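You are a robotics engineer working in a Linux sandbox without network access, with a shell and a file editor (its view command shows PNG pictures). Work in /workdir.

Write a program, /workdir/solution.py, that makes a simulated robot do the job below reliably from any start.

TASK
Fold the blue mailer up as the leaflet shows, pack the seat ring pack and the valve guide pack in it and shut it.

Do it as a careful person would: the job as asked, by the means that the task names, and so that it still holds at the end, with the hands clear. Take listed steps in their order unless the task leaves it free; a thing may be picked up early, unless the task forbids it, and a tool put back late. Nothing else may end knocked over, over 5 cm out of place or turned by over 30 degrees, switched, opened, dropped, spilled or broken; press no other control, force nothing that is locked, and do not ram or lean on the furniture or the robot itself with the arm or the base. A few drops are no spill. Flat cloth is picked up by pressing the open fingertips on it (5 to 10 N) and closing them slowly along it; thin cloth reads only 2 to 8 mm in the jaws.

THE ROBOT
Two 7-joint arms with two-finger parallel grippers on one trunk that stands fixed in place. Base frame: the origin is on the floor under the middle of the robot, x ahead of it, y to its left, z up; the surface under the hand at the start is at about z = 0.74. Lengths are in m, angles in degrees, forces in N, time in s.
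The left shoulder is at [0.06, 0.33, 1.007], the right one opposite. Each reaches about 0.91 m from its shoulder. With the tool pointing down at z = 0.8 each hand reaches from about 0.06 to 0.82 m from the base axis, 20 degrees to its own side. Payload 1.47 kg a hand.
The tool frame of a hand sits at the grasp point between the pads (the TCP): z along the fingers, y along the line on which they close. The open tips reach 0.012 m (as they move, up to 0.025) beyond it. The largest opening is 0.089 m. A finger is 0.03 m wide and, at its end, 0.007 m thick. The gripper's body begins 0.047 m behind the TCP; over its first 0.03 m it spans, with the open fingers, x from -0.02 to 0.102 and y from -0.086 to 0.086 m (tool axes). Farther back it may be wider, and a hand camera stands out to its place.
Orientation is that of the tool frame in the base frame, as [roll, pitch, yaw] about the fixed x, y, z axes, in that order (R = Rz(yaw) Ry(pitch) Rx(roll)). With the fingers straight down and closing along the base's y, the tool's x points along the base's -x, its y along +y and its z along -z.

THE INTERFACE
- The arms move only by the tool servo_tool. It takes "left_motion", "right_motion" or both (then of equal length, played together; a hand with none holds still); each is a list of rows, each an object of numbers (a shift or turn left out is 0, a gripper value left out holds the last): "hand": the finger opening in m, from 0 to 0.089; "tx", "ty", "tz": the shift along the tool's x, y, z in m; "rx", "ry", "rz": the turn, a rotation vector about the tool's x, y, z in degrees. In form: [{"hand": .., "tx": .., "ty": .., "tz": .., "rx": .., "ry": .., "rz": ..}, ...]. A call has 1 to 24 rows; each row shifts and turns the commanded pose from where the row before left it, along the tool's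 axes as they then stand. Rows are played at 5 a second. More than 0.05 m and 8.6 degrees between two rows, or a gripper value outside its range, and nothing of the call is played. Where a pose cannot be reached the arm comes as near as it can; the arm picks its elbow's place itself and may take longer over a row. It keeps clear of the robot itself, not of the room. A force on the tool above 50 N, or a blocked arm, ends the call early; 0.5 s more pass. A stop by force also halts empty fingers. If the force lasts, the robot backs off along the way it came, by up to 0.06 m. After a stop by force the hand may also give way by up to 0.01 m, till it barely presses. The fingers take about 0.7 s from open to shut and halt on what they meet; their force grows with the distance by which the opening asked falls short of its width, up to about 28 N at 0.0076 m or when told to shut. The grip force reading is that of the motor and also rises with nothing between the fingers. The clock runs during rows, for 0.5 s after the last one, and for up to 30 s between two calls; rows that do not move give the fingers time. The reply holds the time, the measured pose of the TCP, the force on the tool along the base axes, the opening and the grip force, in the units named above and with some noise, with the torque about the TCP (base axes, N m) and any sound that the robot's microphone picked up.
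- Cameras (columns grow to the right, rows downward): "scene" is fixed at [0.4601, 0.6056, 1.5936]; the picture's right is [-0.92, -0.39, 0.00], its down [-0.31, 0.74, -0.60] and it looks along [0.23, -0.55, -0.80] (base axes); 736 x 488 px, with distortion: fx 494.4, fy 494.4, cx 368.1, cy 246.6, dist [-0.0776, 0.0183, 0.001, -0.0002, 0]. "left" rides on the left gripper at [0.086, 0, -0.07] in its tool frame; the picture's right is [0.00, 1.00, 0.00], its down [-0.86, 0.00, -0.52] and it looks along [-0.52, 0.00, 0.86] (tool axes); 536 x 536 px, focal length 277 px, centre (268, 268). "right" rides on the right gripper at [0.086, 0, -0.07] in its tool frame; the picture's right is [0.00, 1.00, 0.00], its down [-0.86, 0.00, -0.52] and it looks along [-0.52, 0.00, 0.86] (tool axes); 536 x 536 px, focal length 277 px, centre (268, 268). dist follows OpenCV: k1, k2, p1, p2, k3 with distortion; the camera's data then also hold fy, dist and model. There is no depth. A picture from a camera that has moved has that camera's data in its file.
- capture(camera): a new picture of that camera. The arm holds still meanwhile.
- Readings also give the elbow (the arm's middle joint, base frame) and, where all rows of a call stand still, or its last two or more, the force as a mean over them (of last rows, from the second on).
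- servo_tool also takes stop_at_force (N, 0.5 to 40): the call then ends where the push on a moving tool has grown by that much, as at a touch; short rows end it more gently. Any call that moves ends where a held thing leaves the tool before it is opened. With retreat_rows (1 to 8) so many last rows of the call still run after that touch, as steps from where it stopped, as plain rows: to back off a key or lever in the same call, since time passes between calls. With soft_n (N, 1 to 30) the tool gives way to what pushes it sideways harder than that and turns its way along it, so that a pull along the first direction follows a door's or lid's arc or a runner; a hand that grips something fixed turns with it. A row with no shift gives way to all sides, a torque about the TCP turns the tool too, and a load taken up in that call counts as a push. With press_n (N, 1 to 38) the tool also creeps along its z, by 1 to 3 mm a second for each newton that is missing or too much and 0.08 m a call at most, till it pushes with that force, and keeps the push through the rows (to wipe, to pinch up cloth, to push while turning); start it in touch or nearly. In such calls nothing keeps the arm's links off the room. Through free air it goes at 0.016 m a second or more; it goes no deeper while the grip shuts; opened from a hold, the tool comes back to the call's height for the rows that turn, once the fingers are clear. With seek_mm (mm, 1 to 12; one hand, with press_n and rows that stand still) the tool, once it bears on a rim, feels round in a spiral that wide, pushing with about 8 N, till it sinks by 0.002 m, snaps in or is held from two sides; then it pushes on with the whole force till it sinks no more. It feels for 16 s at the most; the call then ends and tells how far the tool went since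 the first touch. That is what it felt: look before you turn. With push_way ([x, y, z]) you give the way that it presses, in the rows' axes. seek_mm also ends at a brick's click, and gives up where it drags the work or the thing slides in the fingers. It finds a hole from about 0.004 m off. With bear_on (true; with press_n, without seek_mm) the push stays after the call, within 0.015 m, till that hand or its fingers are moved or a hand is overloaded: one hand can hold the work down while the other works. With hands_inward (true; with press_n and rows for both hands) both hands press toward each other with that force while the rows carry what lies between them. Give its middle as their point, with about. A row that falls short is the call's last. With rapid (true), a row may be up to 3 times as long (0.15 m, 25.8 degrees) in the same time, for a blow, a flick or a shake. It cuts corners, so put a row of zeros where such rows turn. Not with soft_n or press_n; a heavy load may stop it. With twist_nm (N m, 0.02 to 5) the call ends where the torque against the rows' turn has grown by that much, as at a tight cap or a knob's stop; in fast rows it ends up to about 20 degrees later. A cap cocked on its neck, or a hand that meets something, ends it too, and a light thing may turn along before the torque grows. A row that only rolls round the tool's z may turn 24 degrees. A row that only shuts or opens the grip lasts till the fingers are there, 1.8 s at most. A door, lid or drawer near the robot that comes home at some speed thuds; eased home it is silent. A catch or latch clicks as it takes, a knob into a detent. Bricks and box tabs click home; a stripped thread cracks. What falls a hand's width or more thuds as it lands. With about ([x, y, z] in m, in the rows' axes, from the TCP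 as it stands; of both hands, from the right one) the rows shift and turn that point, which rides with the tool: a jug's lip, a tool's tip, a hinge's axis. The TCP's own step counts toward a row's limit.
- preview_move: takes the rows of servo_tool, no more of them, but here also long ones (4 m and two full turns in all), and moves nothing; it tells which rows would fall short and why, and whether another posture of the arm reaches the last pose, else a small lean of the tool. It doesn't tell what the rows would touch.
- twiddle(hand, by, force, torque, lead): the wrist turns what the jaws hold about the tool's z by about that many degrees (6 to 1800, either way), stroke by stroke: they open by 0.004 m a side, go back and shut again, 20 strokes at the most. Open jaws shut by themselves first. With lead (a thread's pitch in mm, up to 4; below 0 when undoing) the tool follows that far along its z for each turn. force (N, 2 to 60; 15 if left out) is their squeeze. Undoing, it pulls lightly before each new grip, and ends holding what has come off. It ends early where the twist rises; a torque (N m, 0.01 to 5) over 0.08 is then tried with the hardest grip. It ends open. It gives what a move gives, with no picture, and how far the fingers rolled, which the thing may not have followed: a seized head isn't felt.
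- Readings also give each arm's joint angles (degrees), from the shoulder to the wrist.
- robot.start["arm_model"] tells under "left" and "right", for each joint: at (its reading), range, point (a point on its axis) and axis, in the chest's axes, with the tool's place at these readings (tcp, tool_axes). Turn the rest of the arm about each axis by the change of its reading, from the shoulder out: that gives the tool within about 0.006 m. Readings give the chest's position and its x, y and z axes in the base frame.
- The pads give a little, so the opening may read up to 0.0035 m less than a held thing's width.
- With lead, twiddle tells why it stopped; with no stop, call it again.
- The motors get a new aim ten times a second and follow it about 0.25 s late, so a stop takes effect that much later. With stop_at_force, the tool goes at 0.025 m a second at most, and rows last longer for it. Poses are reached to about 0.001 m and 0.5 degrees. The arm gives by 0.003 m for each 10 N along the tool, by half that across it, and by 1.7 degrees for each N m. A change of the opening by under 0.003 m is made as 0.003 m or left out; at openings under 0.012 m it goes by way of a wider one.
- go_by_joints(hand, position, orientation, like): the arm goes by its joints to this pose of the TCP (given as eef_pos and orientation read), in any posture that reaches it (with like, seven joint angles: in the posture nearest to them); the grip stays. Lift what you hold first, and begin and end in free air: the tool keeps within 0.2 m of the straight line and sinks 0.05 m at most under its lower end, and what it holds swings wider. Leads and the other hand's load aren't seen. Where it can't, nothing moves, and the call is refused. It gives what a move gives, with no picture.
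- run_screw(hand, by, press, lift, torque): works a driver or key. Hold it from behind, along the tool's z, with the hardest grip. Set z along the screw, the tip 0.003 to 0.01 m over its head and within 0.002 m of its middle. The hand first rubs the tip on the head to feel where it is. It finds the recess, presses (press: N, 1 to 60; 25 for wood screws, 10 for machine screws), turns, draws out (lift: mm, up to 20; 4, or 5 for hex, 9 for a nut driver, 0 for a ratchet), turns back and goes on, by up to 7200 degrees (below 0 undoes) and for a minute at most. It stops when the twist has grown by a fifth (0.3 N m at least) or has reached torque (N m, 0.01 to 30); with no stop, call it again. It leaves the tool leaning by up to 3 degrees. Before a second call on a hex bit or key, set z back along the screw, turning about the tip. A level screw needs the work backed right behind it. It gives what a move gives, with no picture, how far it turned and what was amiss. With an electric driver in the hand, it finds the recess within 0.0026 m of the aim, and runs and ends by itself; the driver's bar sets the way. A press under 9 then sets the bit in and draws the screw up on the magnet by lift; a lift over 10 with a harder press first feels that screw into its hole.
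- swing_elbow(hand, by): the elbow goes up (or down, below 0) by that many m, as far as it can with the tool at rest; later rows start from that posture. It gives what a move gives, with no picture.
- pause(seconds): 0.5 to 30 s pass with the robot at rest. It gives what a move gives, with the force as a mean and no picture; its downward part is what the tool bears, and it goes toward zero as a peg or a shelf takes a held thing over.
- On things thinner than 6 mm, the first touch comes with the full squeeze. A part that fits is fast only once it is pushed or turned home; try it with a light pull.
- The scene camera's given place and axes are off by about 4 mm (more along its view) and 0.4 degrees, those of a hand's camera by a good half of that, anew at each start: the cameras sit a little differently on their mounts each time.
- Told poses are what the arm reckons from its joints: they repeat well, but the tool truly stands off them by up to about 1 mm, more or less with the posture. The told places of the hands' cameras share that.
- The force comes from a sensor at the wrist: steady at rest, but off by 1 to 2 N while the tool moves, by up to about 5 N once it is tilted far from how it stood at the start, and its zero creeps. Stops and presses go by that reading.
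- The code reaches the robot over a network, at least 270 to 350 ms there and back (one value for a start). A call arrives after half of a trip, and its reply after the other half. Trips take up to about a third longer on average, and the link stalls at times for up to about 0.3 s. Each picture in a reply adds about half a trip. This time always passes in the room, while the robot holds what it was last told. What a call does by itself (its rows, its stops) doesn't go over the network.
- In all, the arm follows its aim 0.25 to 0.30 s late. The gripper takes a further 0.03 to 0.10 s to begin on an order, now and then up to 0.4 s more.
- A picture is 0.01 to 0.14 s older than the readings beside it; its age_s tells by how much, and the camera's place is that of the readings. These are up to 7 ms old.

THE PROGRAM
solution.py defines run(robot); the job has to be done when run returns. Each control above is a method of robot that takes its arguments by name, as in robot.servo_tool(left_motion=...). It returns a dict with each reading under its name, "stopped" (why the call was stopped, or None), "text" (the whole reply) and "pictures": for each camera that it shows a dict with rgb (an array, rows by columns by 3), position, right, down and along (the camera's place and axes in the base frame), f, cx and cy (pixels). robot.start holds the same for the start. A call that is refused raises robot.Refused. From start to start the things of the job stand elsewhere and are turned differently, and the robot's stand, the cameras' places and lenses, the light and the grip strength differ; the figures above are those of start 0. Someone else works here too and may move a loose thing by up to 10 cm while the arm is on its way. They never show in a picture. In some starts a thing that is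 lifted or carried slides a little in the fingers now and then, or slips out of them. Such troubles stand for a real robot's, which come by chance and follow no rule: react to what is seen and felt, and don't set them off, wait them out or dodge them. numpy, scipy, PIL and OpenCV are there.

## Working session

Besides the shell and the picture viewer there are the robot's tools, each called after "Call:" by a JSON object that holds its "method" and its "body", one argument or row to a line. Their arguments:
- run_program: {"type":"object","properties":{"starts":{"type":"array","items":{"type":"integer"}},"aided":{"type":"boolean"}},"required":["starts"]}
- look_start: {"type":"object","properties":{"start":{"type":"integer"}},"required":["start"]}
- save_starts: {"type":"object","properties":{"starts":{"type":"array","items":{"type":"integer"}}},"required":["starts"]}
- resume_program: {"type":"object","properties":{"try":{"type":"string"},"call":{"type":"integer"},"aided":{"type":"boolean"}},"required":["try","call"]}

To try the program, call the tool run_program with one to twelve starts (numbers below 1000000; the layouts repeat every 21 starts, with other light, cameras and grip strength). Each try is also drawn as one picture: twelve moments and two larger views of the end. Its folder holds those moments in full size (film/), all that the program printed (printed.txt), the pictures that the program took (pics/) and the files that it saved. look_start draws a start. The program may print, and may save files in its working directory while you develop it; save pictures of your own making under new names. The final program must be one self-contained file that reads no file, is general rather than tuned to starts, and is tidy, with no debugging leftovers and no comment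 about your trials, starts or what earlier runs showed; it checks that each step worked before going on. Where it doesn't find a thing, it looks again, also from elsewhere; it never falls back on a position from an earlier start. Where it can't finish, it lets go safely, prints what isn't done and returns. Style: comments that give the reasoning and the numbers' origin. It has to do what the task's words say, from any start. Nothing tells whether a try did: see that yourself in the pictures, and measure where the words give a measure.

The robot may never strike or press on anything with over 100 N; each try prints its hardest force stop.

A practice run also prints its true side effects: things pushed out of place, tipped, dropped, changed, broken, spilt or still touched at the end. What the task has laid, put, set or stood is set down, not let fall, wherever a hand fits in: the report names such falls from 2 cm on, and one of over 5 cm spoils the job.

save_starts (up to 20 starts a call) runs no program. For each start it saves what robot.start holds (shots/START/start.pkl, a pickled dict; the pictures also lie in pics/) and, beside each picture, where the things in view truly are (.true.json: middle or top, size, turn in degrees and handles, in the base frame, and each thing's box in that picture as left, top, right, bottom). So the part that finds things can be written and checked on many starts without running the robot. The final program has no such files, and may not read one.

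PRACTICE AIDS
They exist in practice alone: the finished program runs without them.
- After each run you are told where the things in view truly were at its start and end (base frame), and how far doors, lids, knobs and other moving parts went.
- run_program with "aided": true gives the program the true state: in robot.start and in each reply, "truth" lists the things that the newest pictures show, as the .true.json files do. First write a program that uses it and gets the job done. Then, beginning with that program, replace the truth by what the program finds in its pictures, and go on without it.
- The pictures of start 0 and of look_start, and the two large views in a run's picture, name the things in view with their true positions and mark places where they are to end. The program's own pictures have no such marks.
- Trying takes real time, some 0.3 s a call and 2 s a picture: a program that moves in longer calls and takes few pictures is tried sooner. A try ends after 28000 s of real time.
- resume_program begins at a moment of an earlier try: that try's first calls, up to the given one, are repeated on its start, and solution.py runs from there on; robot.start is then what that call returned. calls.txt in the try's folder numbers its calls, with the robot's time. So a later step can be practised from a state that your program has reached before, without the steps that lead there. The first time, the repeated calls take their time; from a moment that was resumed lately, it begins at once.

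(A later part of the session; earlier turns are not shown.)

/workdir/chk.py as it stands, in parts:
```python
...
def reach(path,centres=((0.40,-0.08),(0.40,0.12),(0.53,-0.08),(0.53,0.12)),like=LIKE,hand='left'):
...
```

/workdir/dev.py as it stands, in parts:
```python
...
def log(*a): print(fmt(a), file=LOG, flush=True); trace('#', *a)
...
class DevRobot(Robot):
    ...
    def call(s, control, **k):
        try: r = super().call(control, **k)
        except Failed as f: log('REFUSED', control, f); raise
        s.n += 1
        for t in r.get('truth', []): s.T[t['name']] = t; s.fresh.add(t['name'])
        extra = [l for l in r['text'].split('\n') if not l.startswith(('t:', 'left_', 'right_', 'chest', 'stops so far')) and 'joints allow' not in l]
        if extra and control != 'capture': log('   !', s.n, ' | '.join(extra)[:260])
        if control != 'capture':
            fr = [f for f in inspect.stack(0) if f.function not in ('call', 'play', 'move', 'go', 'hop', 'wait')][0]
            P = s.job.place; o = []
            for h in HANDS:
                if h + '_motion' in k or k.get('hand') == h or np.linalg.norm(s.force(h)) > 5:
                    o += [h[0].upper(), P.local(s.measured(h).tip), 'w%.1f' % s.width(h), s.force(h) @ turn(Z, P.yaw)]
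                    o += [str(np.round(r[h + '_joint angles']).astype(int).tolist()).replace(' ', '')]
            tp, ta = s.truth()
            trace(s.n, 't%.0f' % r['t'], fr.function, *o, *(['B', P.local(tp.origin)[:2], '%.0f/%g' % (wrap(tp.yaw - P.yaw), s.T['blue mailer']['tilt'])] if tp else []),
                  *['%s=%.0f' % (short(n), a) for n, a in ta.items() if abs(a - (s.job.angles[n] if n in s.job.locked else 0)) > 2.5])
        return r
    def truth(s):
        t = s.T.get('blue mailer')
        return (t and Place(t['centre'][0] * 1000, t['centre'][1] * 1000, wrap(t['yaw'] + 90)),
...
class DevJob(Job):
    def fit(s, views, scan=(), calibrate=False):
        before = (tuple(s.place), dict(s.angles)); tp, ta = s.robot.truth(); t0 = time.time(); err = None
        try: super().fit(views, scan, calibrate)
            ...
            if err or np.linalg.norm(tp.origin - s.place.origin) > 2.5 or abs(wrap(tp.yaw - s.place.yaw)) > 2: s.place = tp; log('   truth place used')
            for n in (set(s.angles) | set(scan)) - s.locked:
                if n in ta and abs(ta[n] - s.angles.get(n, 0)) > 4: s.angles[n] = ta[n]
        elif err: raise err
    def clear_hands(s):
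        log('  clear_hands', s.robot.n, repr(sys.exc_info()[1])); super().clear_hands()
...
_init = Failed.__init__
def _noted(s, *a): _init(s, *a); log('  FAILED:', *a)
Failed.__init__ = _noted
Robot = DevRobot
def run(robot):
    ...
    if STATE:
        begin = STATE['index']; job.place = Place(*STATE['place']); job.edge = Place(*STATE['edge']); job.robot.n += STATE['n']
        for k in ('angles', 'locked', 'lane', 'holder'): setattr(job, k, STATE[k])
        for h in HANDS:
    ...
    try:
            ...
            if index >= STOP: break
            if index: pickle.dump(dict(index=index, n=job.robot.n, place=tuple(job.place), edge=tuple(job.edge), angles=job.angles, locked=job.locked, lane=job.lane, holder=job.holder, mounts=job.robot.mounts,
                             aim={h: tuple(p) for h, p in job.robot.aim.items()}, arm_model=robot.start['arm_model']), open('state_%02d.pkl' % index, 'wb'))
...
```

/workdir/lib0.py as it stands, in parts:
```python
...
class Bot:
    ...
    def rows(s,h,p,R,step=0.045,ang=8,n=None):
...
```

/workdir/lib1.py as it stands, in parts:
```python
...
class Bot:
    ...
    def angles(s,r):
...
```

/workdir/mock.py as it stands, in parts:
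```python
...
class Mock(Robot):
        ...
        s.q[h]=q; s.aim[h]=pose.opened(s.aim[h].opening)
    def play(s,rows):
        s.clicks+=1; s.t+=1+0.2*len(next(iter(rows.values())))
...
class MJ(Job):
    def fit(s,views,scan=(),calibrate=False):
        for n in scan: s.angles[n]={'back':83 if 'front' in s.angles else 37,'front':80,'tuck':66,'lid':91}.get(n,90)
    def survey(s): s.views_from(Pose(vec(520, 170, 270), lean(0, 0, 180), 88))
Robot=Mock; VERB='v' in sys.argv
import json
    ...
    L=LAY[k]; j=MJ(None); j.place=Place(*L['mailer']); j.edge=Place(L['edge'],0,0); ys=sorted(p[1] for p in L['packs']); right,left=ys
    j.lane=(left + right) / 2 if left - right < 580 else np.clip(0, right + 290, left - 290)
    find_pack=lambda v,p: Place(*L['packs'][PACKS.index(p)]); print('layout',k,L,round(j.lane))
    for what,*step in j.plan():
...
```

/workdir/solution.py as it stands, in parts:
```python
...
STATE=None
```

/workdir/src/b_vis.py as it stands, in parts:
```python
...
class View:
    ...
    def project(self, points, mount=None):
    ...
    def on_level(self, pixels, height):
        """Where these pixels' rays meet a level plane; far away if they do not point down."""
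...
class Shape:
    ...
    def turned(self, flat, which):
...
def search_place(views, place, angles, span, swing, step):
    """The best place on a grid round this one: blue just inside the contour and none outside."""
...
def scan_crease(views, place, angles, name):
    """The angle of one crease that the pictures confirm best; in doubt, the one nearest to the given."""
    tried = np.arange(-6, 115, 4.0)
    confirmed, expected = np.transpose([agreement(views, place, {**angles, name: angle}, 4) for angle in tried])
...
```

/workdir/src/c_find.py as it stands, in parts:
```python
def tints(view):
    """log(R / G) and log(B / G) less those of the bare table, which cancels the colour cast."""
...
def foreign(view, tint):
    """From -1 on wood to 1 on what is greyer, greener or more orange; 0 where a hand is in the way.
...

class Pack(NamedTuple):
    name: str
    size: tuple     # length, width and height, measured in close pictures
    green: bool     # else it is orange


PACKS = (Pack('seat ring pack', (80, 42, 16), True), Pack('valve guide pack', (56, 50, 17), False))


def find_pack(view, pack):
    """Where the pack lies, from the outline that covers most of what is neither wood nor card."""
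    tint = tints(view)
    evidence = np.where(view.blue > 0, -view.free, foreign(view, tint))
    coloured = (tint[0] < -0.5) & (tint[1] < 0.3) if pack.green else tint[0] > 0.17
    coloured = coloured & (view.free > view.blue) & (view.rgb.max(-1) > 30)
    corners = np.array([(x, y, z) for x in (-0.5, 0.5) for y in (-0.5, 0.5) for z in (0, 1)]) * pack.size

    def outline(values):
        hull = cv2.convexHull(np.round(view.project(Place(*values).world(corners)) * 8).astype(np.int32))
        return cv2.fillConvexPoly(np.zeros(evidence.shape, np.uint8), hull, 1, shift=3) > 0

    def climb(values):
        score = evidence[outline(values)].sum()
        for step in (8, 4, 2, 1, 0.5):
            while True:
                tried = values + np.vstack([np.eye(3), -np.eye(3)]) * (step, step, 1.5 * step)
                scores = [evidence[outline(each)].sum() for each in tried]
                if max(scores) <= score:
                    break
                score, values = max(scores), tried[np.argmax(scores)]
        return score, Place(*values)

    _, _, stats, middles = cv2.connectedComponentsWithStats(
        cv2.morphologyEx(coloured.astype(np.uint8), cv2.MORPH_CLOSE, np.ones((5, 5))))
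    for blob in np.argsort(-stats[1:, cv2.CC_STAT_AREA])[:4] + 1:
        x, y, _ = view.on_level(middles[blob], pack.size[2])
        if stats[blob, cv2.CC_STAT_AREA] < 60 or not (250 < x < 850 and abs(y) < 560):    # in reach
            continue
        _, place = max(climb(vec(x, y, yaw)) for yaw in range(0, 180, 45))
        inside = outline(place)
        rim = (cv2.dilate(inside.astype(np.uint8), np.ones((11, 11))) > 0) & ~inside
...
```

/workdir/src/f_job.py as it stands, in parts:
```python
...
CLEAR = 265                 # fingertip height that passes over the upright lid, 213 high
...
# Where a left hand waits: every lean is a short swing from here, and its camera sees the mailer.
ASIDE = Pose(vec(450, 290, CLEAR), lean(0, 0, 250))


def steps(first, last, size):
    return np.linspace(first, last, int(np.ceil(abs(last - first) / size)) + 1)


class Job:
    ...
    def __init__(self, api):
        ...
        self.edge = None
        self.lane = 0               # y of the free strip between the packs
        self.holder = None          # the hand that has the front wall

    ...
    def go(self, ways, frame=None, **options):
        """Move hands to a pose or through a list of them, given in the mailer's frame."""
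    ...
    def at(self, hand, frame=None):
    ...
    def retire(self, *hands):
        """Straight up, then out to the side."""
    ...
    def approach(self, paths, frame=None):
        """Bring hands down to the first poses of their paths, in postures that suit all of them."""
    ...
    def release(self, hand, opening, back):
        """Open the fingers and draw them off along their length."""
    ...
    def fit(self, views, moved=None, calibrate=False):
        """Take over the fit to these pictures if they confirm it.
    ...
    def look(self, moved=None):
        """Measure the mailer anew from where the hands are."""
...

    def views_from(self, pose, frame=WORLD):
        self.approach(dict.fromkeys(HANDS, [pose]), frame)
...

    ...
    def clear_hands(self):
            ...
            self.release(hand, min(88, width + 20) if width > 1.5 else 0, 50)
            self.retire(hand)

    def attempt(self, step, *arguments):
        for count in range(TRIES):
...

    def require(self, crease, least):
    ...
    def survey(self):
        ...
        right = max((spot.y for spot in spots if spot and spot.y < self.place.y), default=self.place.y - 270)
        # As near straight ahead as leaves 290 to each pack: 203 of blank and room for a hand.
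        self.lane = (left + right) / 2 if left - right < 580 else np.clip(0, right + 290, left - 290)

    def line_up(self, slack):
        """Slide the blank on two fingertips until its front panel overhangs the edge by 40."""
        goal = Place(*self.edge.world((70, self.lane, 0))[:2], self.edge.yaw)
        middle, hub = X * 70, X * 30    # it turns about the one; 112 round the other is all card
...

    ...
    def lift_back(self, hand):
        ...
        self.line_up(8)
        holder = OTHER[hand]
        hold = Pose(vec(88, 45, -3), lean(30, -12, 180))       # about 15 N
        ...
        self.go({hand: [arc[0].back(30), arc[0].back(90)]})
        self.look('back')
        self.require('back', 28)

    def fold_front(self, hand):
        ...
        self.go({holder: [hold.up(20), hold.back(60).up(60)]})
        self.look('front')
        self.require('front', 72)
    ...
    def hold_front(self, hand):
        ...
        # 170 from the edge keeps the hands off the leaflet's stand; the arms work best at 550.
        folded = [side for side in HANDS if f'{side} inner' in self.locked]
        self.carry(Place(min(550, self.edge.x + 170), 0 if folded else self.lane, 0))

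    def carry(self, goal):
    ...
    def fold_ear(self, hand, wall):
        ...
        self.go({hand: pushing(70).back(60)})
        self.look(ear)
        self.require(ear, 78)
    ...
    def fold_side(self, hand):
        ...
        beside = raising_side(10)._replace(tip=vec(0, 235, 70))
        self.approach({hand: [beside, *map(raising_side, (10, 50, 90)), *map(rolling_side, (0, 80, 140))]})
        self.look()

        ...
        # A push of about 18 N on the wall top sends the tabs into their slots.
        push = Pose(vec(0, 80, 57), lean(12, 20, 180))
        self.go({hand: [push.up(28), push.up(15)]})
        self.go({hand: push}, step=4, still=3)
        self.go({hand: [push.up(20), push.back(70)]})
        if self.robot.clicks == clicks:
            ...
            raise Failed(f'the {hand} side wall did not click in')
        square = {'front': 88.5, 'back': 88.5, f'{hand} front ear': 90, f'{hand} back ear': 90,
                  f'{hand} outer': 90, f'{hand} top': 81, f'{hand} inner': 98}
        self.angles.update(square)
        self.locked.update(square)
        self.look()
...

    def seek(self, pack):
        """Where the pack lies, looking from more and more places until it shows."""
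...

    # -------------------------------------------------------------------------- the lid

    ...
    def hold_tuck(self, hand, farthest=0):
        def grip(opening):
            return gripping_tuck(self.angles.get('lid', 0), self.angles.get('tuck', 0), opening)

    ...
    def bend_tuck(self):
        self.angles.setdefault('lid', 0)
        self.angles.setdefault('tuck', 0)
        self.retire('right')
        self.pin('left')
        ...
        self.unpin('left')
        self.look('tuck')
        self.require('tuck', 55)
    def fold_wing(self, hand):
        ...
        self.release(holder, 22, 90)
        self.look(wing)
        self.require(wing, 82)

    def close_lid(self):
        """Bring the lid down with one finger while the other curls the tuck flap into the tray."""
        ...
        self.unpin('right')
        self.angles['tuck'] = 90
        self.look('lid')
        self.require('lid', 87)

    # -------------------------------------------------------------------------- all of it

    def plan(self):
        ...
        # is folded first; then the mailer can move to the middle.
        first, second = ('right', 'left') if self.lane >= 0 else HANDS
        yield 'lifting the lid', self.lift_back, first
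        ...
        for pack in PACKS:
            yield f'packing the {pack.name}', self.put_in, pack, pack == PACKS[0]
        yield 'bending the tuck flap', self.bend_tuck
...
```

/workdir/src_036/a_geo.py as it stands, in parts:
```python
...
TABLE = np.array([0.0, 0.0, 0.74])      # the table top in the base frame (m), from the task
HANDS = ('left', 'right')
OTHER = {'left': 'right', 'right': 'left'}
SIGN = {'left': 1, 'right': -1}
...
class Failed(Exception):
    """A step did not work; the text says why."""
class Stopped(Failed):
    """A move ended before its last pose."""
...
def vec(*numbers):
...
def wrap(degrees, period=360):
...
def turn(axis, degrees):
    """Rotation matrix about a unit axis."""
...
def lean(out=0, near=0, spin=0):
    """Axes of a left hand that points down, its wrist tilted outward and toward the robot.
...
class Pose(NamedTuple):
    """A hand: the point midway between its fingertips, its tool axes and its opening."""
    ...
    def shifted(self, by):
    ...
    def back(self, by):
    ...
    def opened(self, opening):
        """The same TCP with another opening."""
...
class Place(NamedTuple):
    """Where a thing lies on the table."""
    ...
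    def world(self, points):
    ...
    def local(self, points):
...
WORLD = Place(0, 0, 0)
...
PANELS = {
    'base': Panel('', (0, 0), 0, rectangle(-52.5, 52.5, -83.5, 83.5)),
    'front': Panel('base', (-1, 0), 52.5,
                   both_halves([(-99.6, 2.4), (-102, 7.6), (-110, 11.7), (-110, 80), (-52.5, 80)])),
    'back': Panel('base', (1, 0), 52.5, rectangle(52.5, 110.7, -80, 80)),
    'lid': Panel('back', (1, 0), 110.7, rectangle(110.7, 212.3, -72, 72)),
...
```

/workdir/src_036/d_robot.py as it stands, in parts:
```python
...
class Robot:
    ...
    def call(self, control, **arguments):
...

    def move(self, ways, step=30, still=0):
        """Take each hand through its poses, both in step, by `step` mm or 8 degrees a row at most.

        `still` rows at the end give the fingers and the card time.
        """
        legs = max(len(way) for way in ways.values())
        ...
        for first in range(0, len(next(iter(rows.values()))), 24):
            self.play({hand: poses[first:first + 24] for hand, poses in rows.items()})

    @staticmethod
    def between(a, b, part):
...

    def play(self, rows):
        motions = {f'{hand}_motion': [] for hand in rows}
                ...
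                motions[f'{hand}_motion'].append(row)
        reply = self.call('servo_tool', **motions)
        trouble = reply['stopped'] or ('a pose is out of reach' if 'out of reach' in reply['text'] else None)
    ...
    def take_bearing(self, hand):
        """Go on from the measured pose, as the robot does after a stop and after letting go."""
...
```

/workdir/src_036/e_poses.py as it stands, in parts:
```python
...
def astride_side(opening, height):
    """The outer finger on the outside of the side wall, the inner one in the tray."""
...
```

```bash
cd /workdir; python3 - <<'E'
p='/workdir/src/c_find.py'; s=open(p).read()
a=s.index('class Pack(')
s=s[:a]+'''class Pack(NamedTuple):
    name: str
    size: tuple     # length, width and height, measured in close pictures
    green: bool     # else it is orange
    side: int       # of the tray's half that it is to have, as the sign of v

    def corners(self):
        return np.array([(x, y, z) for x in (-0.5, 0.5) for y in (-0.5, 0.5) for z in (0, 1)]) * self.size


PACKS = (Pack('seat ring pack', (80, 42, 16), True, 1), Pack('valve guide pack', (56, 50, 17), False, -1))


def coloured(view, tint, green):
    """Where the picture shows a pack's green or orange."""
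    hue = (tint[0] < -0.5) & (tint[1] < 0.3) if green else tint[0] > 0.17
    return hue & (view.free > view.blue) & (view.rgb.max(-1) > 30)


def patches(view, pack):
    """The middles of the largest patches of the pack's colour that lie within reach."""
    mask = coloured(view, tints(view), pack.green).astype(np.uint8)
    mask = cv2.morphologyEx(cv2.morphologyEx(mask, cv2.MORPH_CLOSE, np.ones((5, 5))), cv2.MORPH_OPEN, np.ones((5, 5)))
    _, _, stats, middles = cv2.connectedComponentsWithStats(mask)
    areas = stats[1:, cv2.CC_STAT_AREA]
    points = [view.on_level(middles[1 + blob], pack.size[2]) for blob in np.argsort(-areas)[:4] if areas[blob] > 60]
    return [point for point in points if 250 < point[0] < 850 and abs(point[1]) < 560]


def find_pack(view, pack):
    """Where the pack lies flat, from the outline that covers most of what is neither wood nor card."""
    tint = tints(view)
    own = coloured(view, tint, pack.green)
    evidence = np.where((view.blue > 0) | coloured(view, tint, not pack.green), -view.free, foreign(view, tint))

    def outline(values):
        pixels = view.project(Place(*values).world(pack.corners()))
        hull = cv2.convexHull(np.round(pixels * 8).astype(np.int32))
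        return cv2.fillConvexPoly(np.zeros(evidence.shape, np.uint8), hull, 1, shift=3) > 0

    def climb(values):
        score = evidence[outline(values)].sum()
        for step in (8, 4, 2, 1, 0.5):
            while True:
                tried = values + np.vstack([np.eye(3), -np.eye(3)]) * (step, step, 1.5 * step)
                scores = [evidence[outline(each)].sum() for each in tried]
                if max(scores) <= score:
                    break
                score, values = max(scores), tried[np.argmax(scores)]
        return score, Place(*values)

    for x, y, _ in patches(view, pack):
        _, place = max(climb(vec(x, y, yaw)) for yaw in range(0, 180, 45))
        inside = outline(place)
        rim = (cv2.dilate(inside.astype(np.uint8), np.ones((11, 11))) > 0) & ~inside
        if evidence[inside].mean() > 0.6 and evidence[rim].mean() < -0.2 and own[inside].mean() > 0.1:
            return place
    return None
'''
open(p,'w').write(s)

p='/workdir/src/b_vis.py'; s=open(p).read()
s=s.replace("tried = np.arange(-6, 115, 4.0)","tried = np.arange(-6, 91 if name == 'lid' else 115, 4.0)     # a lid is shut at 90")
open(p,'w').write(s)

p='/workdir/src/d_robot.py'; s=open(p).read()
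s=s.replace('''    def move(self, ways, step=30, still=0):''','''    def move(self, ways, step=30, still=0, **feel):''')
s=s.replace('''        `still` rows at the end give the fingers and the card time.
''','''        `still` rows at the end give the fingers and the card time; `feel` goes to servo_tool.
''')
s=s.replace("for hand, poses in rows.items()})\n\n    @static","for hand, poses in rows.items()}, feel)\n\n    @static")
s=s.replace("def play(self, rows):","def play(self, rows, feel):").replace("self.call('servo_tool', **motions)","self.call('servo_tool', **motions, **feel)")
open(p,'w').write(s)

p='/workdir/src/f_job.py'; s=open(p).read()
s=s.replace("ASIDE = Pose(vec(450, 290, CLEAR), lean(0, 0, 250))","ASIDE = Pose(vec(460, 240, CLEAR), lean(20, 0, 250))")
s=s.replace("self.look('back')\n        self.require('back', 28)","self.look({'back': 37})\n        self.require('back', 28)")
s=s.replace("self.look('front')","self.look({'front': 81})").replace("self.look('back')","self.look({'back': 83})")
s=s.replace("self.look(ear)","self.look({ear: 90})").replace("self.look('tuck')","self.look({'tuck': 66})").replace("self.look(wing)","self.look({wing: 89})")
s=s.replace("""        self.angles['tuck'] = 90
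        self.look('lid')""","""        self.angles['tuck'] = 90
        self.look({'lid': 90})""")
s=s.replace("square = {'front': 88.5, 'back': 88.5,","square = {'front': 89, 'back': 89.5,")
s=s.replace("        self.angles.update(square)\n","        self.angles.update(square, lid=0, tuck=0)\n")
s=s.replace("""        self.angles.setdefault('lid', 0)
        self.angles.setdefault('tuck', 0)
""","")
s=s.replace("self.angles.get('lid', 0), self.angles.get('tuck', 0)","self.angles['lid'], self.angles['tuck']")
a=s.index('    def views_from'); b=s.index('    def attempt')
s=s[:a]+'''    def views_from(self, pose):
        self.approach(dict.fromkeys(HANDS, [pose]), WORLD)
        return [self.robot.view(hand) for hand in HANDS]

    def find_again(self):
        """Look from both sides for a mailer that may have been moved by 100."""
        views = [self.robot.view(hand) for hand in HANDS]
        self.place = search_place(views, self.place, self.angles, 128, 40, 8)
        self.fit(views, {name: self.angles[name] for name in PANELS if name in self.angles.keys() - self.locked})

    def clear_hands(self):
        """Let go of whatever is held and get both hands out of the way."""
        for hand in sorted(HANDS, key=lambda each: each == self.holder):
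            width = self.robot.width(hand)
            if self.at(hand).tip[2] < CLEAR - 50:
                self.release(hand, min(88, width + 20) if width > 1.5 else 0, 50)
            self.retire(hand)

'''+s[b:]
s=s.replace("""        self.lane = 0               # y of the free strip between the packs
""","""        self.room = (-300, 300)     # y of the packs on either side
""")
s=s.replace("""        # As near straight ahead as leaves 290 to each pack: 203 of blank and room for a hand.
        self.lane = (left + right) / 2 if left - right < 580 else np.clip(0, right + 290, left - 290)
""","""        self.room = right, left

    def lane(self):
        \"\"\"The y for the mailer: as near straight ahead as leaves room to each pack.

        That is 205 for a flat side flap or 121 for a wing, and then some for the hand.
        \"\"\"
        right, left = (y - SIGN[side] * (255 if f'{side} inner' in self.locked else 290)
                       for y, side in zip(self.room, ('right', 'left')))
        return np.clip(0, right, left) if right < left else (right + left) / 2
""")
s=s.replace("(70, self.lane, 0)","(70, self.lane(), 0)").replace("if self.lane >= 0","if self.lane() >= 0")
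s=s.replace("""        folded = [side for side in HANDS if f'{side} inner' in self.locked]
        self.carry(Place(min(550, self.edge.x + 170), 0 if folded else self.lane, 0))
""","""        self.carry(Place(min(550, self.edge.x + 170), self.lane(), 0))
""")
s=s.replace("""        self.approach({hand: [beside, *map(raising_side, (10, 50, 90)), *map(rolling_side, (0, 80, 140))]})
""","""        push = Pose(vec(0, 80, 57), lean(12, 20, 180))
        self.approach({hand: [beside, *map(raising_side, (10, 50, 90)), *map(rolling_side, range(0, 141, 20)),
                              astride_side(34, 24), astride_side(28, 92), push, push.back(70), push.up(200)]})
""")
s=s.replace("""        push = Pose(vec(0, 80, 57), lean(12, 20, 180))
        self.go({hand: [push.up(28)""","""        self.go({hand: [push.up(28)""")
a=s.index('    def seek(self'); b=s.index('    # -------------------------------------------------------------------------- the lid')
s=s[:a]+'''    def locate(self, pack):
        """A point on the pack in the mailer's frame, and the pack's place if it lies flat and free."""
        hand = 'left' if pack.side > 0 else 'right'
        self.retire(OTHER[hand])
        self.approach({hand: [Pose(vec(-75, 0, CLEAR), lean(0, 0, 180), 88)]})     # the camera over the tray
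        views = [self.robot.view(each) for each in (hand, OTHER[hand])]
        self.fit(views)
        spot = find_pack(views[0], pack)
        for point in [] if spot else self.place.local(np.reshape(patches(views[0], pack), (-1, 3))):
            if abs(point[0]) < 150 and abs(point[1]) < 200:
                return point, None
        for lookout in LOOKOUTS:
            for view in [] if spot else self.views_from(Pose(lookout, lean(0, 0, 180), 88)):
                spot = spot or find_pack(view, pack)
        if not spot:
            raise Failed(f'the {pack.name} was not found')
        return self.place.local(spot.origin), spot

    def put_in(self, pack):
        """Get the pack into its half of the tray from wherever it is, also after it has slipped."""
        if self.holder:
            self.release(self.holder, 30, 90)
        for _ in range(8):
            point, spot = self.locate(pack)
            hand = 'left' if point[1] > 0 else 'right'
            if abs(point[0]) < 52 and abs(point[1]) < 80:
                shift = self.tidying(pack, spot) if spot else vec(0, 30 * pack.side, point[2]) - point
                if shift is None:
                    return
                self.drag(hand, np.clip(point, (-30, -48, 0), (15, 48, 0)), shift, lean(0, 15, 0))
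            elif not spot or abs(point[1]) < 235:       # the hand would meet the mailer
                self.drag(hand, point + Y * SIGN[hand] * 8, Y * (SIGN[hand] * max(270, abs(point[1]) + 50) - point[1]),
                          lean(30, 0, 180))
            else:
                self.carry_in(hand, pack, spot)
        raise Failed(f'the {pack.name} does not come to lie in the tray')

    def tidying(self, pack, spot):
        """The shift that a pack in the tray still needs, or None.

        The tuck flap needs the floor up to u = -47 and the wings beyond v = 70. The first pack
        has to leave the floor up to v = 17 to the second one and its fingers.
        """
        corners = self.place.local(spot.world(pack.corners()))
        u, v = corners[:, 0], corners[:, 1] * pack.side
        leaves_room = pack != PACKS[0] or v.min() > 17 or v.max() > 60
        if u.min() > -46 and np.abs(v).max() < 69 and leaves_room:
            return None
        return vec(2 - u.mean(), (64 - v.max()) * pack.side, 0)

    def lower(self, hand, pose):
        """Go down toward this pose until the hand, or what it holds, bears on something."""
        try:
            self.go({hand: pose}, step=6, stop_at_force=4)
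        except Stopped:
            pass

    def drag(self, hand, point, shift, axes):
        """Slide a pack under the shut fingertips; one that leans or stands on edge goes flat by it."""
        point, shift = (np.array(each) * (1, SIGN[hand], 0) for each in (point, shift))
        finger = Pose(point, axes).up(12)
        self.retire(OTHER[hand])
        self.approach({hand: [finger.up(75), finger, finger.shifted(shift)]})
        self.lower(hand, finger)
        self.go({hand: self.at(hand).shifted(shift)}, step=8, still=1, press_n=4)
        self.robot.take_bearing(hand)

    def carry_in(self, hand, pack, spot):
        width = pack.size[1]
        # The pack goes low over the table, rises beside the wall and is set down 15 off the
        # tray's middle: farther out the fingers would meet the wall.
        down = Pose(vec(2, 15 * pack.side * SIGN[hand], 11), lean(0, 12, 0), width - 6)
        beside = down._replace(tip=vec(-5, 150, 25), axes=turn(Z, 10) @ down.axes)
        over = [beside, beside.up(60), down.up(74)]

        def grip_and_way(spot):
            # The camera starts up to 200 degrees round from the robot's side; it turns clear of the lid.
            spin = (SIGN[hand] * (spot.yaw - self.place.yaw) - 20) % 180 + 20
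            tip = self.place.local(spot.origin) * (1, SIGN[hand], 1)
            way = [Pose(tip + (vec(-60, 255, 0) - tip) * part + Z * 25,
                        turn(Z, spin + (20 - spin) * part) @ down.axes, down.opening) for part in np.linspace(0, 1, 4)]
            return way[0].up(-18)._replace(opening=width + 30), way

        grip, way = grip_and_way(spot)
        self.retire(OTHER[hand])
        self.approach({hand: [grip.up(60), grip, *way, *over, down]})
        close = find_pack(self.robot.view(hand), pack)
        if not close or np.linalg.norm(close.origin - spot.origin) > 25 or abs(wrap(close.yaw - spot.yaw, 180)) > 15:
            return
        centre = self.place.local(close.origin) * (1, SIGN[hand], 1) + Z * 7
        grip = grip.turned(Z, SIGN[hand] * wrap(close.yaw - spot.yaw, 180), grip.tip)._replace(tip=centre)
        self.go({hand: [grip.up(30), grip]}, step=15)
        self.go({hand: grip._replace(opening=width + 6)})
        self.go({hand: self.at(hand).opened(down.opening)}, still=2)
        try:
            for poses in (self.at(hand).up(18), way[1:], over):
                self.require_held(hand, pack)
                self.go({hand: poses})
            self.lower(hand, down.up(-6))
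            if self.at(hand).tip[2] > 45:       # it has slid in the fingers and sits on a wall
                self.go({hand: over[::-1] + way[-1:]})
        except Stopped:
            pass
        if self.robot.width(hand) > width - 4:
            self.lower(hand, self.at(hand)._replace(tip=self.at(hand).tip * (1, 1, 0) + Z * 2))
        self.go({hand: self.at(hand).opened(width + 5)}, still=1)
        self.robot.take_bearing(hand)
        self.go({hand: self.at(hand).up(65)}, step=20)

    def require_held(self, hand, pack):
        if self.robot.width(hand) < pack.size[1] - 4:
            raise Stopped(f'the {pack.name} is not in the fingers')

'''+s[b:]
s=s.replace("self.put_in, pack, pack == PACKS[0]","self.put_in, pack")
s=s.replace("\n\n\ndef steps(","\nLOOKOUTS = vec((560, 280, 250), (680, 200, 250), (480, 150, 270), (600, 420, 250))\n\n\ndef steps(")
a=s.index('    def close_lid'); b=s.index('    # -------------------------------------------------------------------------- all of it')
t=s[a:b].replace("'left'","hand").replace("'right'","OTHER[hand]").replace('''"""
        self.retire(hand)''','''"""
        hand = 'left' if self.place.y > 0 else 'right'
        self.retire(hand)''')
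s=s[:a]+t+s[b:]
open(p,'w').write(s)
s=open('dev.py').read()
s=s.replace("def fit(s, views, scan=(), calibrate=False):","def fit(s, views, scan=None, calibrate=False):").replace("(set(s.angles) | set(scan))","(set(s.angles) | set(scan or ()))")
s=s.replace("'lane', 'holder')","'room', 'holder')").replace("lane=job.lane","room=job.room").replace("setattr(job, k, STATE[k])","setattr(job, k, STATE.get(k, (-251, 367)))")
s=s.replace("'go', 'hop', 'wait')","'go', 'hop', 'wait', 'lower')")
s=s.replace("""if abs(a - (s.job.angles[n] if n in s.job.locked else 0)) > 2.5])""","""if abs(a - (s.job.angles[n] if n in s.job.locked else 0)) > 2.5],
                  *(x for p in PACKS if p.name in s.T and fr.function in ('carry_in', 'drag', 'put_in', 'locate') for x in s.pack(p)))""")
s=s.replace("    def truth(s):","""    def pack(s, p):
        t = s.T[p.name]; return p.name[0].upper(), s.job.place.local((np.array(t['centre']) - TABLE) * 1000).round(), '%.0f/%s' % (t['yaw'], t.get('tilt'))
    def truth(s):""")
s=s.replace("    def clear_hands(s):","""    def locate(s, pack):
        point, spot = super().locate(pack)
        log('  locate', s.robot.n, pack.name, point, spot and float(spot.yaw), 'true', *(s.robot.pack(pack) if pack.name in s.robot.T else ())); return point, spot
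    def clear_hands(s):""")
s=s.replace("def _noted(s, *a): _init(s, *a); log('  FAILED:', *a)","def _noted(s, *a):\n    _init(s, *a)\n    if not isinstance(s, Stopped) or 'stopped in' not in a[0]: log('  FAILED:', *a)")
open('dev.py','w').write(s)
s=open('mock.py').read()
s=s.replace("def play(s,rows):","def play(s,rows,feel):")
s=s.replace("""    def fit(s,views,scan=(),calibrate=False):
        for n in scan: s.angles[n]={'back':83 if 'front' in s.angles else 37,'front':80,'tuck':66,'lid':91}.get(n,90)""","""    def fit(s,views,scan=None,calibrate=False): s.angles.update(scan or {})
    def carry_in(s,hand,pack,spot): super().carry_in(hand,pack,spot); L['packs'][PACKS.index(pack)]=(s.place.x+2,s.place.y+15*pack.side,0)
    def drag(s,hand,point,shift,axes):
        super().drag(hand,point,shift,axes); print('   drag',point.round(),shift.round()); p=min(range(2),key=lambda i:np.hypot(*(s.place.world(point)[:2]-L['packs'][i][:2]))); L['packs'][p]=tuple(np.add(L['packs'][p],shift))""")
s=s.replace("    j.lane=(left + right) / 2 if left - right < 580 else np.clip(0, right + 290, left - 290)\n","    j.room=right,left\n").replace("round(j.lane)","round(j.lane())")
s=s.replace("Robot=Mock;","Robot=Mock; patches=lambda v,p:[];")
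open('mock.py','w').write(s)
E
python3 mock.py 0 3 14 19 11 18 | cut -c1-200
```

```text
layout 0 {'mailer': (588.0, 89.0, 4.0), 'edge': 380, 'packs': [(588.0, 367.0, -5.0), (574.0, -251.0, -126.0)]} 39
   fold_front <module> right 59..73 -21..20 -9..0 133..148 -96..-53 30..55 -172..-119 miss 0 margin 3 elbow y 194
   fold_side <module> right -5..33 8..42 0..43 79..133 49..155 -59..71 -129..-27 miss 0 margin 20 elbow y 188
   hop approach hold_front right [   2.   25.   44.   79.  155.  -60. -130.] [  1. -15.   0. 124.  21.  71.  64.] low 265 far 724 miss 0
   fold_side <module> left -10..28 9..37 0..51 85..136 47..157 -57..74 -134..-30 miss 0 margin 18 elbow y 214
   hop approach locate left [ -11.   22.   52.   86.  157.  -58. -134.] [  1. -15.   0. 124.  21.  71.  64.] low 265 far 721 miss 0
   drag [ 2. 15.  0.] [ 0. 28.  0.]
  time 836
layout 3 {'mailer': (578.0, 183.0, -30.0), 'edge': 380, 'packs': [(569.0, 422.0, -152.0), (559.0, -172.0, 140.0)]} 118
   fold_front <module> right 66..77 -6..28 -9..0 121..133 -83..-52 33..58 -169..-127 miss 0 margin 6 elbow y 155
   hold_front fold_ear right 43..48 -10..28 -13..6 114..138 30..82 8..47 60..108 miss 0 margin 42 elbow y 204
   fold_ear <module> right 35..52 -15..35 -17..-2 112..145 44..124 10..51 -71..4 miss 0 margin 36 elbow y 211
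   fold_side <module> right 4..41 8..53 0..34 61..127 52..151 -66..63 -124..-22 miss 0 margin 23 elbow y 143
   hop approach hold_front right [  22.   36.   34.   61.  152.  -67. -124.] [  1. -15.   0. 124.  21.  71.  64.] low 265 far 737 miss 0
   fold_side <module> left -38..10 9..33 0..72 93..138 43..155 -56..82 -140..-34 miss 0 margin 20 elbow y 271
   hop approach locate left [ -39.   22.   73.   94.  155.  -57. -140.] [  1. -15.   0. 124.  21.  71.  64.] low 265 far 721 miss 0
   drag [ 2. 15.  0.] [ 0. 28.  0.]
   close_lid <module> left 39..64 7..23 -37..-15 92..137 -41..11 9..69 107..158 miss 0 margin 16 elbow y 237
  time 844
layout 14 {'mailer': (440.0, 65.0, 31.0), 'edge': 330, 'packs': [(495.0, 361.0, 54.0), (526.0, -215.0, 1.0)]} 73
   fold_front <module> right 70..84 -17..21 -11..0 134..144 -85..-51 34..63 -165..-120 miss 0 margin 9 elbow y 180
   hold_front fold_ear right 43..60 -24..19 -20..0 128..152 25..99 10..45 46..109 miss 0 margin 29 elbow y 218
   fold_ear <module> right 37..76 -29..31 -42..-2 125..158 39..129 3..61 -76..7 miss 0 margin 22 elbow y 191
   fold_side <module> right 18..51 -1..39 -20..24 85..140 51..165 -56..66 -129..-26 miss 0 margin 9 elbow y 151
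   fold_side <module> left -23..56 2..28 -17..51 100..147 44..175 -52..77 -149..-34 miss 3 margin 0 elbow y 185
   drag [ 2. 15.  0.] [ 0. 28.  0.]
   close_lid <module> left 47..66 3..19 -30..-16 99..138 -51..12 16..67 113..174 miss 0 margin 1 elbow y 235
  time 834
layout 19 {'mailer': (619.0, 129.0, 18.0), 'edge': 430, 'packs': [(660.0, 369.0, 36.0), (629.0, -207.0, 132.0)]} 81
   fold_front <module> right 56..67 -9..27 -8..0 121..137 -93..-54 28..51 -174..-126 miss 0 margin 0 elbow y 172
   fold_side <module> right 0..38 7..47 0..37 71..130 51..153 -62..67 -126..-24 miss 0 margin 21 elbow y 164
   hop approach hold_front right [  13.   30.   38.   71.  154.  -63. -126.] [  1. -15.   0. 124.  21.  71.  64.] low 265 far 729 miss 0
   fold_side <module> left -26..19 10..33 0..62 90..138 44..157 -56..78 -138..-32 miss 0 margin 18 elbow y 244
   hop approach locate left [ -26.   21.   62.   91.  157.  -57. -138.] [  1. -15.   0. 124.  21.  71.  64.] low 265 far 720 miss 0
   drag [ 2. 15.  0.] [ 0. 28.  0.]
   close_lid <module> left 42..69 10..26 -38..-14 88..134 -34..12 11..70 110..156 miss 0 margin 18 elbow y 223
  time 836
layout 11 {'mailer': (557.0, -120.0, 30.0), 'edge': 380, 'packs': [(600.0, 276.0, 117.0), (608.0, -404.0, 81.0)]} -14
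   fold_front <module> left 57..73 -26..17 -9..0 137..153 -99..-53 30..55 -173..-116 miss 0 margin 2 elbow y 207
   fold_side <module> left -8..30 8..39 0..48 83..135 47..156 -58..73 -132..-29 miss 0 margin 19 elbow y 203
   hop approach hold_front left [  -5.   23.   48.   83.  156.  -59. -132.] [  1. -15.   0. 124.  21.  71.  64.] low 265 far 722 miss 0
   fold_side <module> right -10..28 9..37 0..51 85..136 47..156 -58..74 -133..-29 miss 0 margin 18 elbow y 212
   hop locate put_in right [ -10.   22.   51.   85.  157.  -58. -134.] [  1. -15.   0. 124.  21.  71.  64.] low 265 far 721 miss 0
   drag [ 2. 15.  0.] [ 0. 28.  0.]
  time 843
layout 18 {'mailer': (493.0, -64.0, 23.0), 'edge': 330, 'packs': [(542.0, 222.0, -178.0), (546.0, -328.0, -164.0)]} -53
   fold_front <module> left 69..84 -20..19 -11..0 137..147 -87..-51 34..63 -166..-118 miss 0 margin 9 elbow y 189
   hold_front fold_ear left 40..60 -26..18 -21..0 129..154 25..100 11..47 44..107 miss 0 margin 26 elbow y 226
   fold_ear <module> left 33..70 -32..29 -39..-2 127..160 40..127 6..61 -78..4 miss 0 margin 21 elbow y 204
   fold_side <module> left 15..51 0..37 -20..24 88..142 50..167 -55..68 -132..-28 miss 0 margin 7 elbow y 159
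   fold_side <module> right -16..56 1..29 -17..45 100..147 45..175 -52..77 -148..-34 miss 3 margin 0 elbow y 182
   drag [ 2. 15.  0.] [ 0. 28.  0.]
   close_lid <module> right 47..67 4..20 -31..-16 98..138 -50..12 16..68 114..173 miss 0 margin 1 elbow y 232
  time 835
```

```bash
cd /workdir && ls && wc -l src/*.py dev.py mk.py mock.py && cat src/a_geo.py
```

```text
__pycache__
ba.pkl
chk.py
dev.py
flat.pkl
geo.py
lay.py
laydata.py
lib0.py
lib1.py
lib2.py
mk.py
mk.sh
mock.py
ops.py
ortho.py
ov.py
pics
prof.py
runs
sh.sh
shots
solution.py
src
src_036
start0
t1.py
t2.py
t3.py
t4.py
t5.py
t6.py
v0.py
v1.py
v10.py
v11.py
v12.py
v13.py
v2.py
v3.py
v4.py
v5.py
v6.py
v7.py
v8.py
v9.py
  203 src/a_geo.py
  266 src/b_vis.py
   98 src/c_find.py
  163 src/d_robot.py
  110 src/e_poses.py
  585 src/f_job.py
  101 dev.py
   11 mk.py
   56 mock.py
 1593 total
"""Fold a roll-end mailer from its flat blank, put two packs in it and shut it.

Folded card springs back to about 0.6 of the angle it was taken to, so every wall that has
to stand by itself is overbent first. One hand holds the work while the other folds, and
before each step the hand cameras measure where the mailer is and how its creases stand.

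Units are mm, degrees and N. Heights count from the table top. In the mailer's own frame
u runs from the middle of its base toward the lid and v to the left. Hand poses are written
for the left hand and mirrored for the right one.
"""
from typing import NamedTuple

import cv2
import numpy as np
from scipy.ndimage import map_coordinates
from scipy.spatial.transform import Rotation

TABLE = np.array([0.0, 0.0, 0.74])      # the table top in the base frame (m), from the task
HANDS = ('left', 'right')
OTHER = {'left': 'right', 'right': 'left'}
SIGN = {'left': 1, 'right': -1}
MIRROR = np.diag([1.0, -1.0, 1.0])


class Failed(Exception):
    """A step did not work; the text says why."""


class Stopped(Failed):
    """A move ended before its last pose."""


# ------------------------------------------------------------------------------ poses

def vec(*numbers):
    return np.array(numbers, float)


def sin(degrees):
    return np.sin(np.radians(degrees))


def cos(degrees):
    return np.cos(np.radians(degrees))


def wrap(degrees, period=360):
    return (degrees + period / 2) % period - period / 2


def turn(axis, degrees):
    """Rotation matrix about a unit axis."""
    x, y, z = axis
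    cross = np.array([[0, -z, y], [z, 0, -x], [-y, x, 0]])
    return np.eye(3) + sin(degrees) * cross + (1 - cos(degrees)) * cross @ cross


X, Y, Z = np.eye(3)


def lean(out=0, near=0, spin=0):
    """Axes of a left hand that points down, its wrist tilted outward and toward the robot.

    With spin 0 its camera is on the robot's side, with 180 ahead and with 270 outside.
    """
    return turn(X, -out) @ turn(Y, -near) @ turn(Z, spin) @ np.diag([-1.0, 1.0, -1.0])


def tip_length(opening):
    """How far the fingertips stand beyond the TCP: they swing on links 55 long."""
    return np.sqrt(55 ** 2 - (opening / 2 - 9) ** 2) - 30.1


class Pose(NamedTuple):
    """A hand: the point midway between its fingertips, its tool axes and its opening."""
    tip: np.ndarray
    axes: np.ndarray
    opening: float = 0.0

    @property
    def tcp(self):
        return self.tip - self.axes[:, 2] * tip_length(self.opening)

    def shifted(self, by):
        return self._replace(tip=self.tip + by)

    def up(self, by):
        return self.shifted(Z * by)

    def back(self, by):
        return self.shifted(-self.axes[:, 2] * by)

    def opened(self, opening):
        """The same TCP with another opening."""
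        return Pose.at_tcp(self.tcp, self.axes, opening)

    def turned(self, axis, degrees, about):
        bend = turn(axis, degrees)
        return Pose(bend @ (self.tip - about) + about, bend @ self.axes, self.opening)

    def mirrored_for(self, hand):
        flip = MIRROR if hand == 'right' else np.eye(3)
        return Pose(flip @ self.tip, flip @ self.axes @ flip, self.opening)

    @staticmethod
    def at_tcp(tcp, axes, opening):
        return Pose(tcp + axes[:, 2] * tip_length(opening), axes, opening)


class Place(NamedTuple):
    """Where a thing lies on the table."""
    x: float
    y: float
    yaw: float

    @property
    def origin(self):
        return vec(self.x, self.y, 0)

    def world(self, points):
        return np.asarray(points, float) @ turn(Z, self.yaw).T + self.origin

    def local(self, points):
        return (np.asarray(points, float) - self.origin) @ turn(Z, self.yaw)

    def pose(self, hand, pose):
        """The world pose of either hand, from a left hand's pose in this frame."""
        pose = pose.mirrored_for(hand)
        return Pose(self.world(pose.tip), turn(Z, self.yaw) @ pose.axes, pose.opening)

    def local_pose(self, hand, pose):
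        return Pose(self.local(pose.tip), turn(Z, -self.yaw) @ pose.axes, pose.opening).mirrored_for(hand)


WORLD = Place(0, 0, 0)


# ------------------------------------------------------------------------------ the blank

CARD = 3.0      # thickness; the face that lies on the table ends up outside


class Panel(NamedTuple):
    parent: str
    way: tuple      # from the crease into the panel, in (u, v)
    crease: float   # the crease's distance from the middle of the base
    outline: list


def rectangle(u0, u1, v0, v1):
    return [(u0, v0), (u1, v0), (u1, v1), (u0, v1)]


def both_halves(half):
    return half + [(u, -v) for u, v in half[::-1]]


def side_panels(hand):
    s = SIGN[hand]
    ear = [(55, 80), (108.3, 80), (107, 103.5), (92.6, 128.3), (59, 128.3), (55, 122)]
    wing = [(113, 72), (206.3, 72), (189, 121), (157, 121), (140.3, 111), (123, 95), (115.6, 82.5)]
    left = {
        'front ear': ('front', 80, [(-u, v) for u, v in ear]),
        'back ear': ('back', 80, ear),
        'outer': ('base', 83.5, rectangle(-53.6, 53.6, 83.5, 141.5)),
        'top': (f'{hand} outer', 141.5, rectangle(-49.7, 49.7, 141.5, 148)),
        'inner': (f'{hand} top', 148, [(-49.7, 148), (49.7, 148), (46.8, 205), (-46.8, 205)]),
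        'wing': ('lid', 72, wing),
    }
    return {f'{hand} {name}': Panel(parent, (0, s), crease, [(u, s * v) for u, v in outline])
            for name, (parent, crease, outline) in left.items()}


# The flat blank, measured in close pictures of it. Parents come before their children.
PANELS = {
    'base': Panel('', (0, 0), 0, rectangle(-52.5, 52.5, -83.5, 83.5)),
    'front': Panel('base', (-1, 0), 52.5,
                   both_halves([(-99.6, 2.4), (-102, 7.6), (-110, 11.7), (-110, 80), (-52.5, 80)])),
    'back': Panel('base', (1, 0), 52.5, rectangle(52.5, 110.7, -80, 80)),
    'lid': Panel('back', (1, 0), 110.7, rectangle(110.7, 212.3, -72, 72)),
    'tuck': Panel('lid', (1, 0), 212.3,
                  both_halves([(212.3, 67.3), (245, 67.3), (254, 64), (261, 57.7), (264.2, 48.3)])),
    **side_panels('left'),
    **side_panels('right'),
}


def fold(angles):
    """For each panel, the rotation and shift that take its flat (u, v, z) to its folded place."""
    frames = {'base': (np.eye(3), np.zeros(3))}
    for name, panel in list(PANELS.items())[1:]:
        way = vec(*panel.way, 0)
        hinge = way * panel.crease + Z * CARD / 2
        bend = turn((way[1], -way[0], 0), angles.get(name, 0))
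        axes, shift = frames[panel.parent]
        frames[name] = axes @ bend, axes @ (hinge - bend @ hinge) + shift
    return frames


def on_panel(name, angles, u, v, z=0.0):
    """A point of the flat blank after folding, and the outward normal of its panel."""
    axes, shift = fold(angles)[name]
    return axes @ vec(u, v, z) + shift, -axes[:, 2]
```

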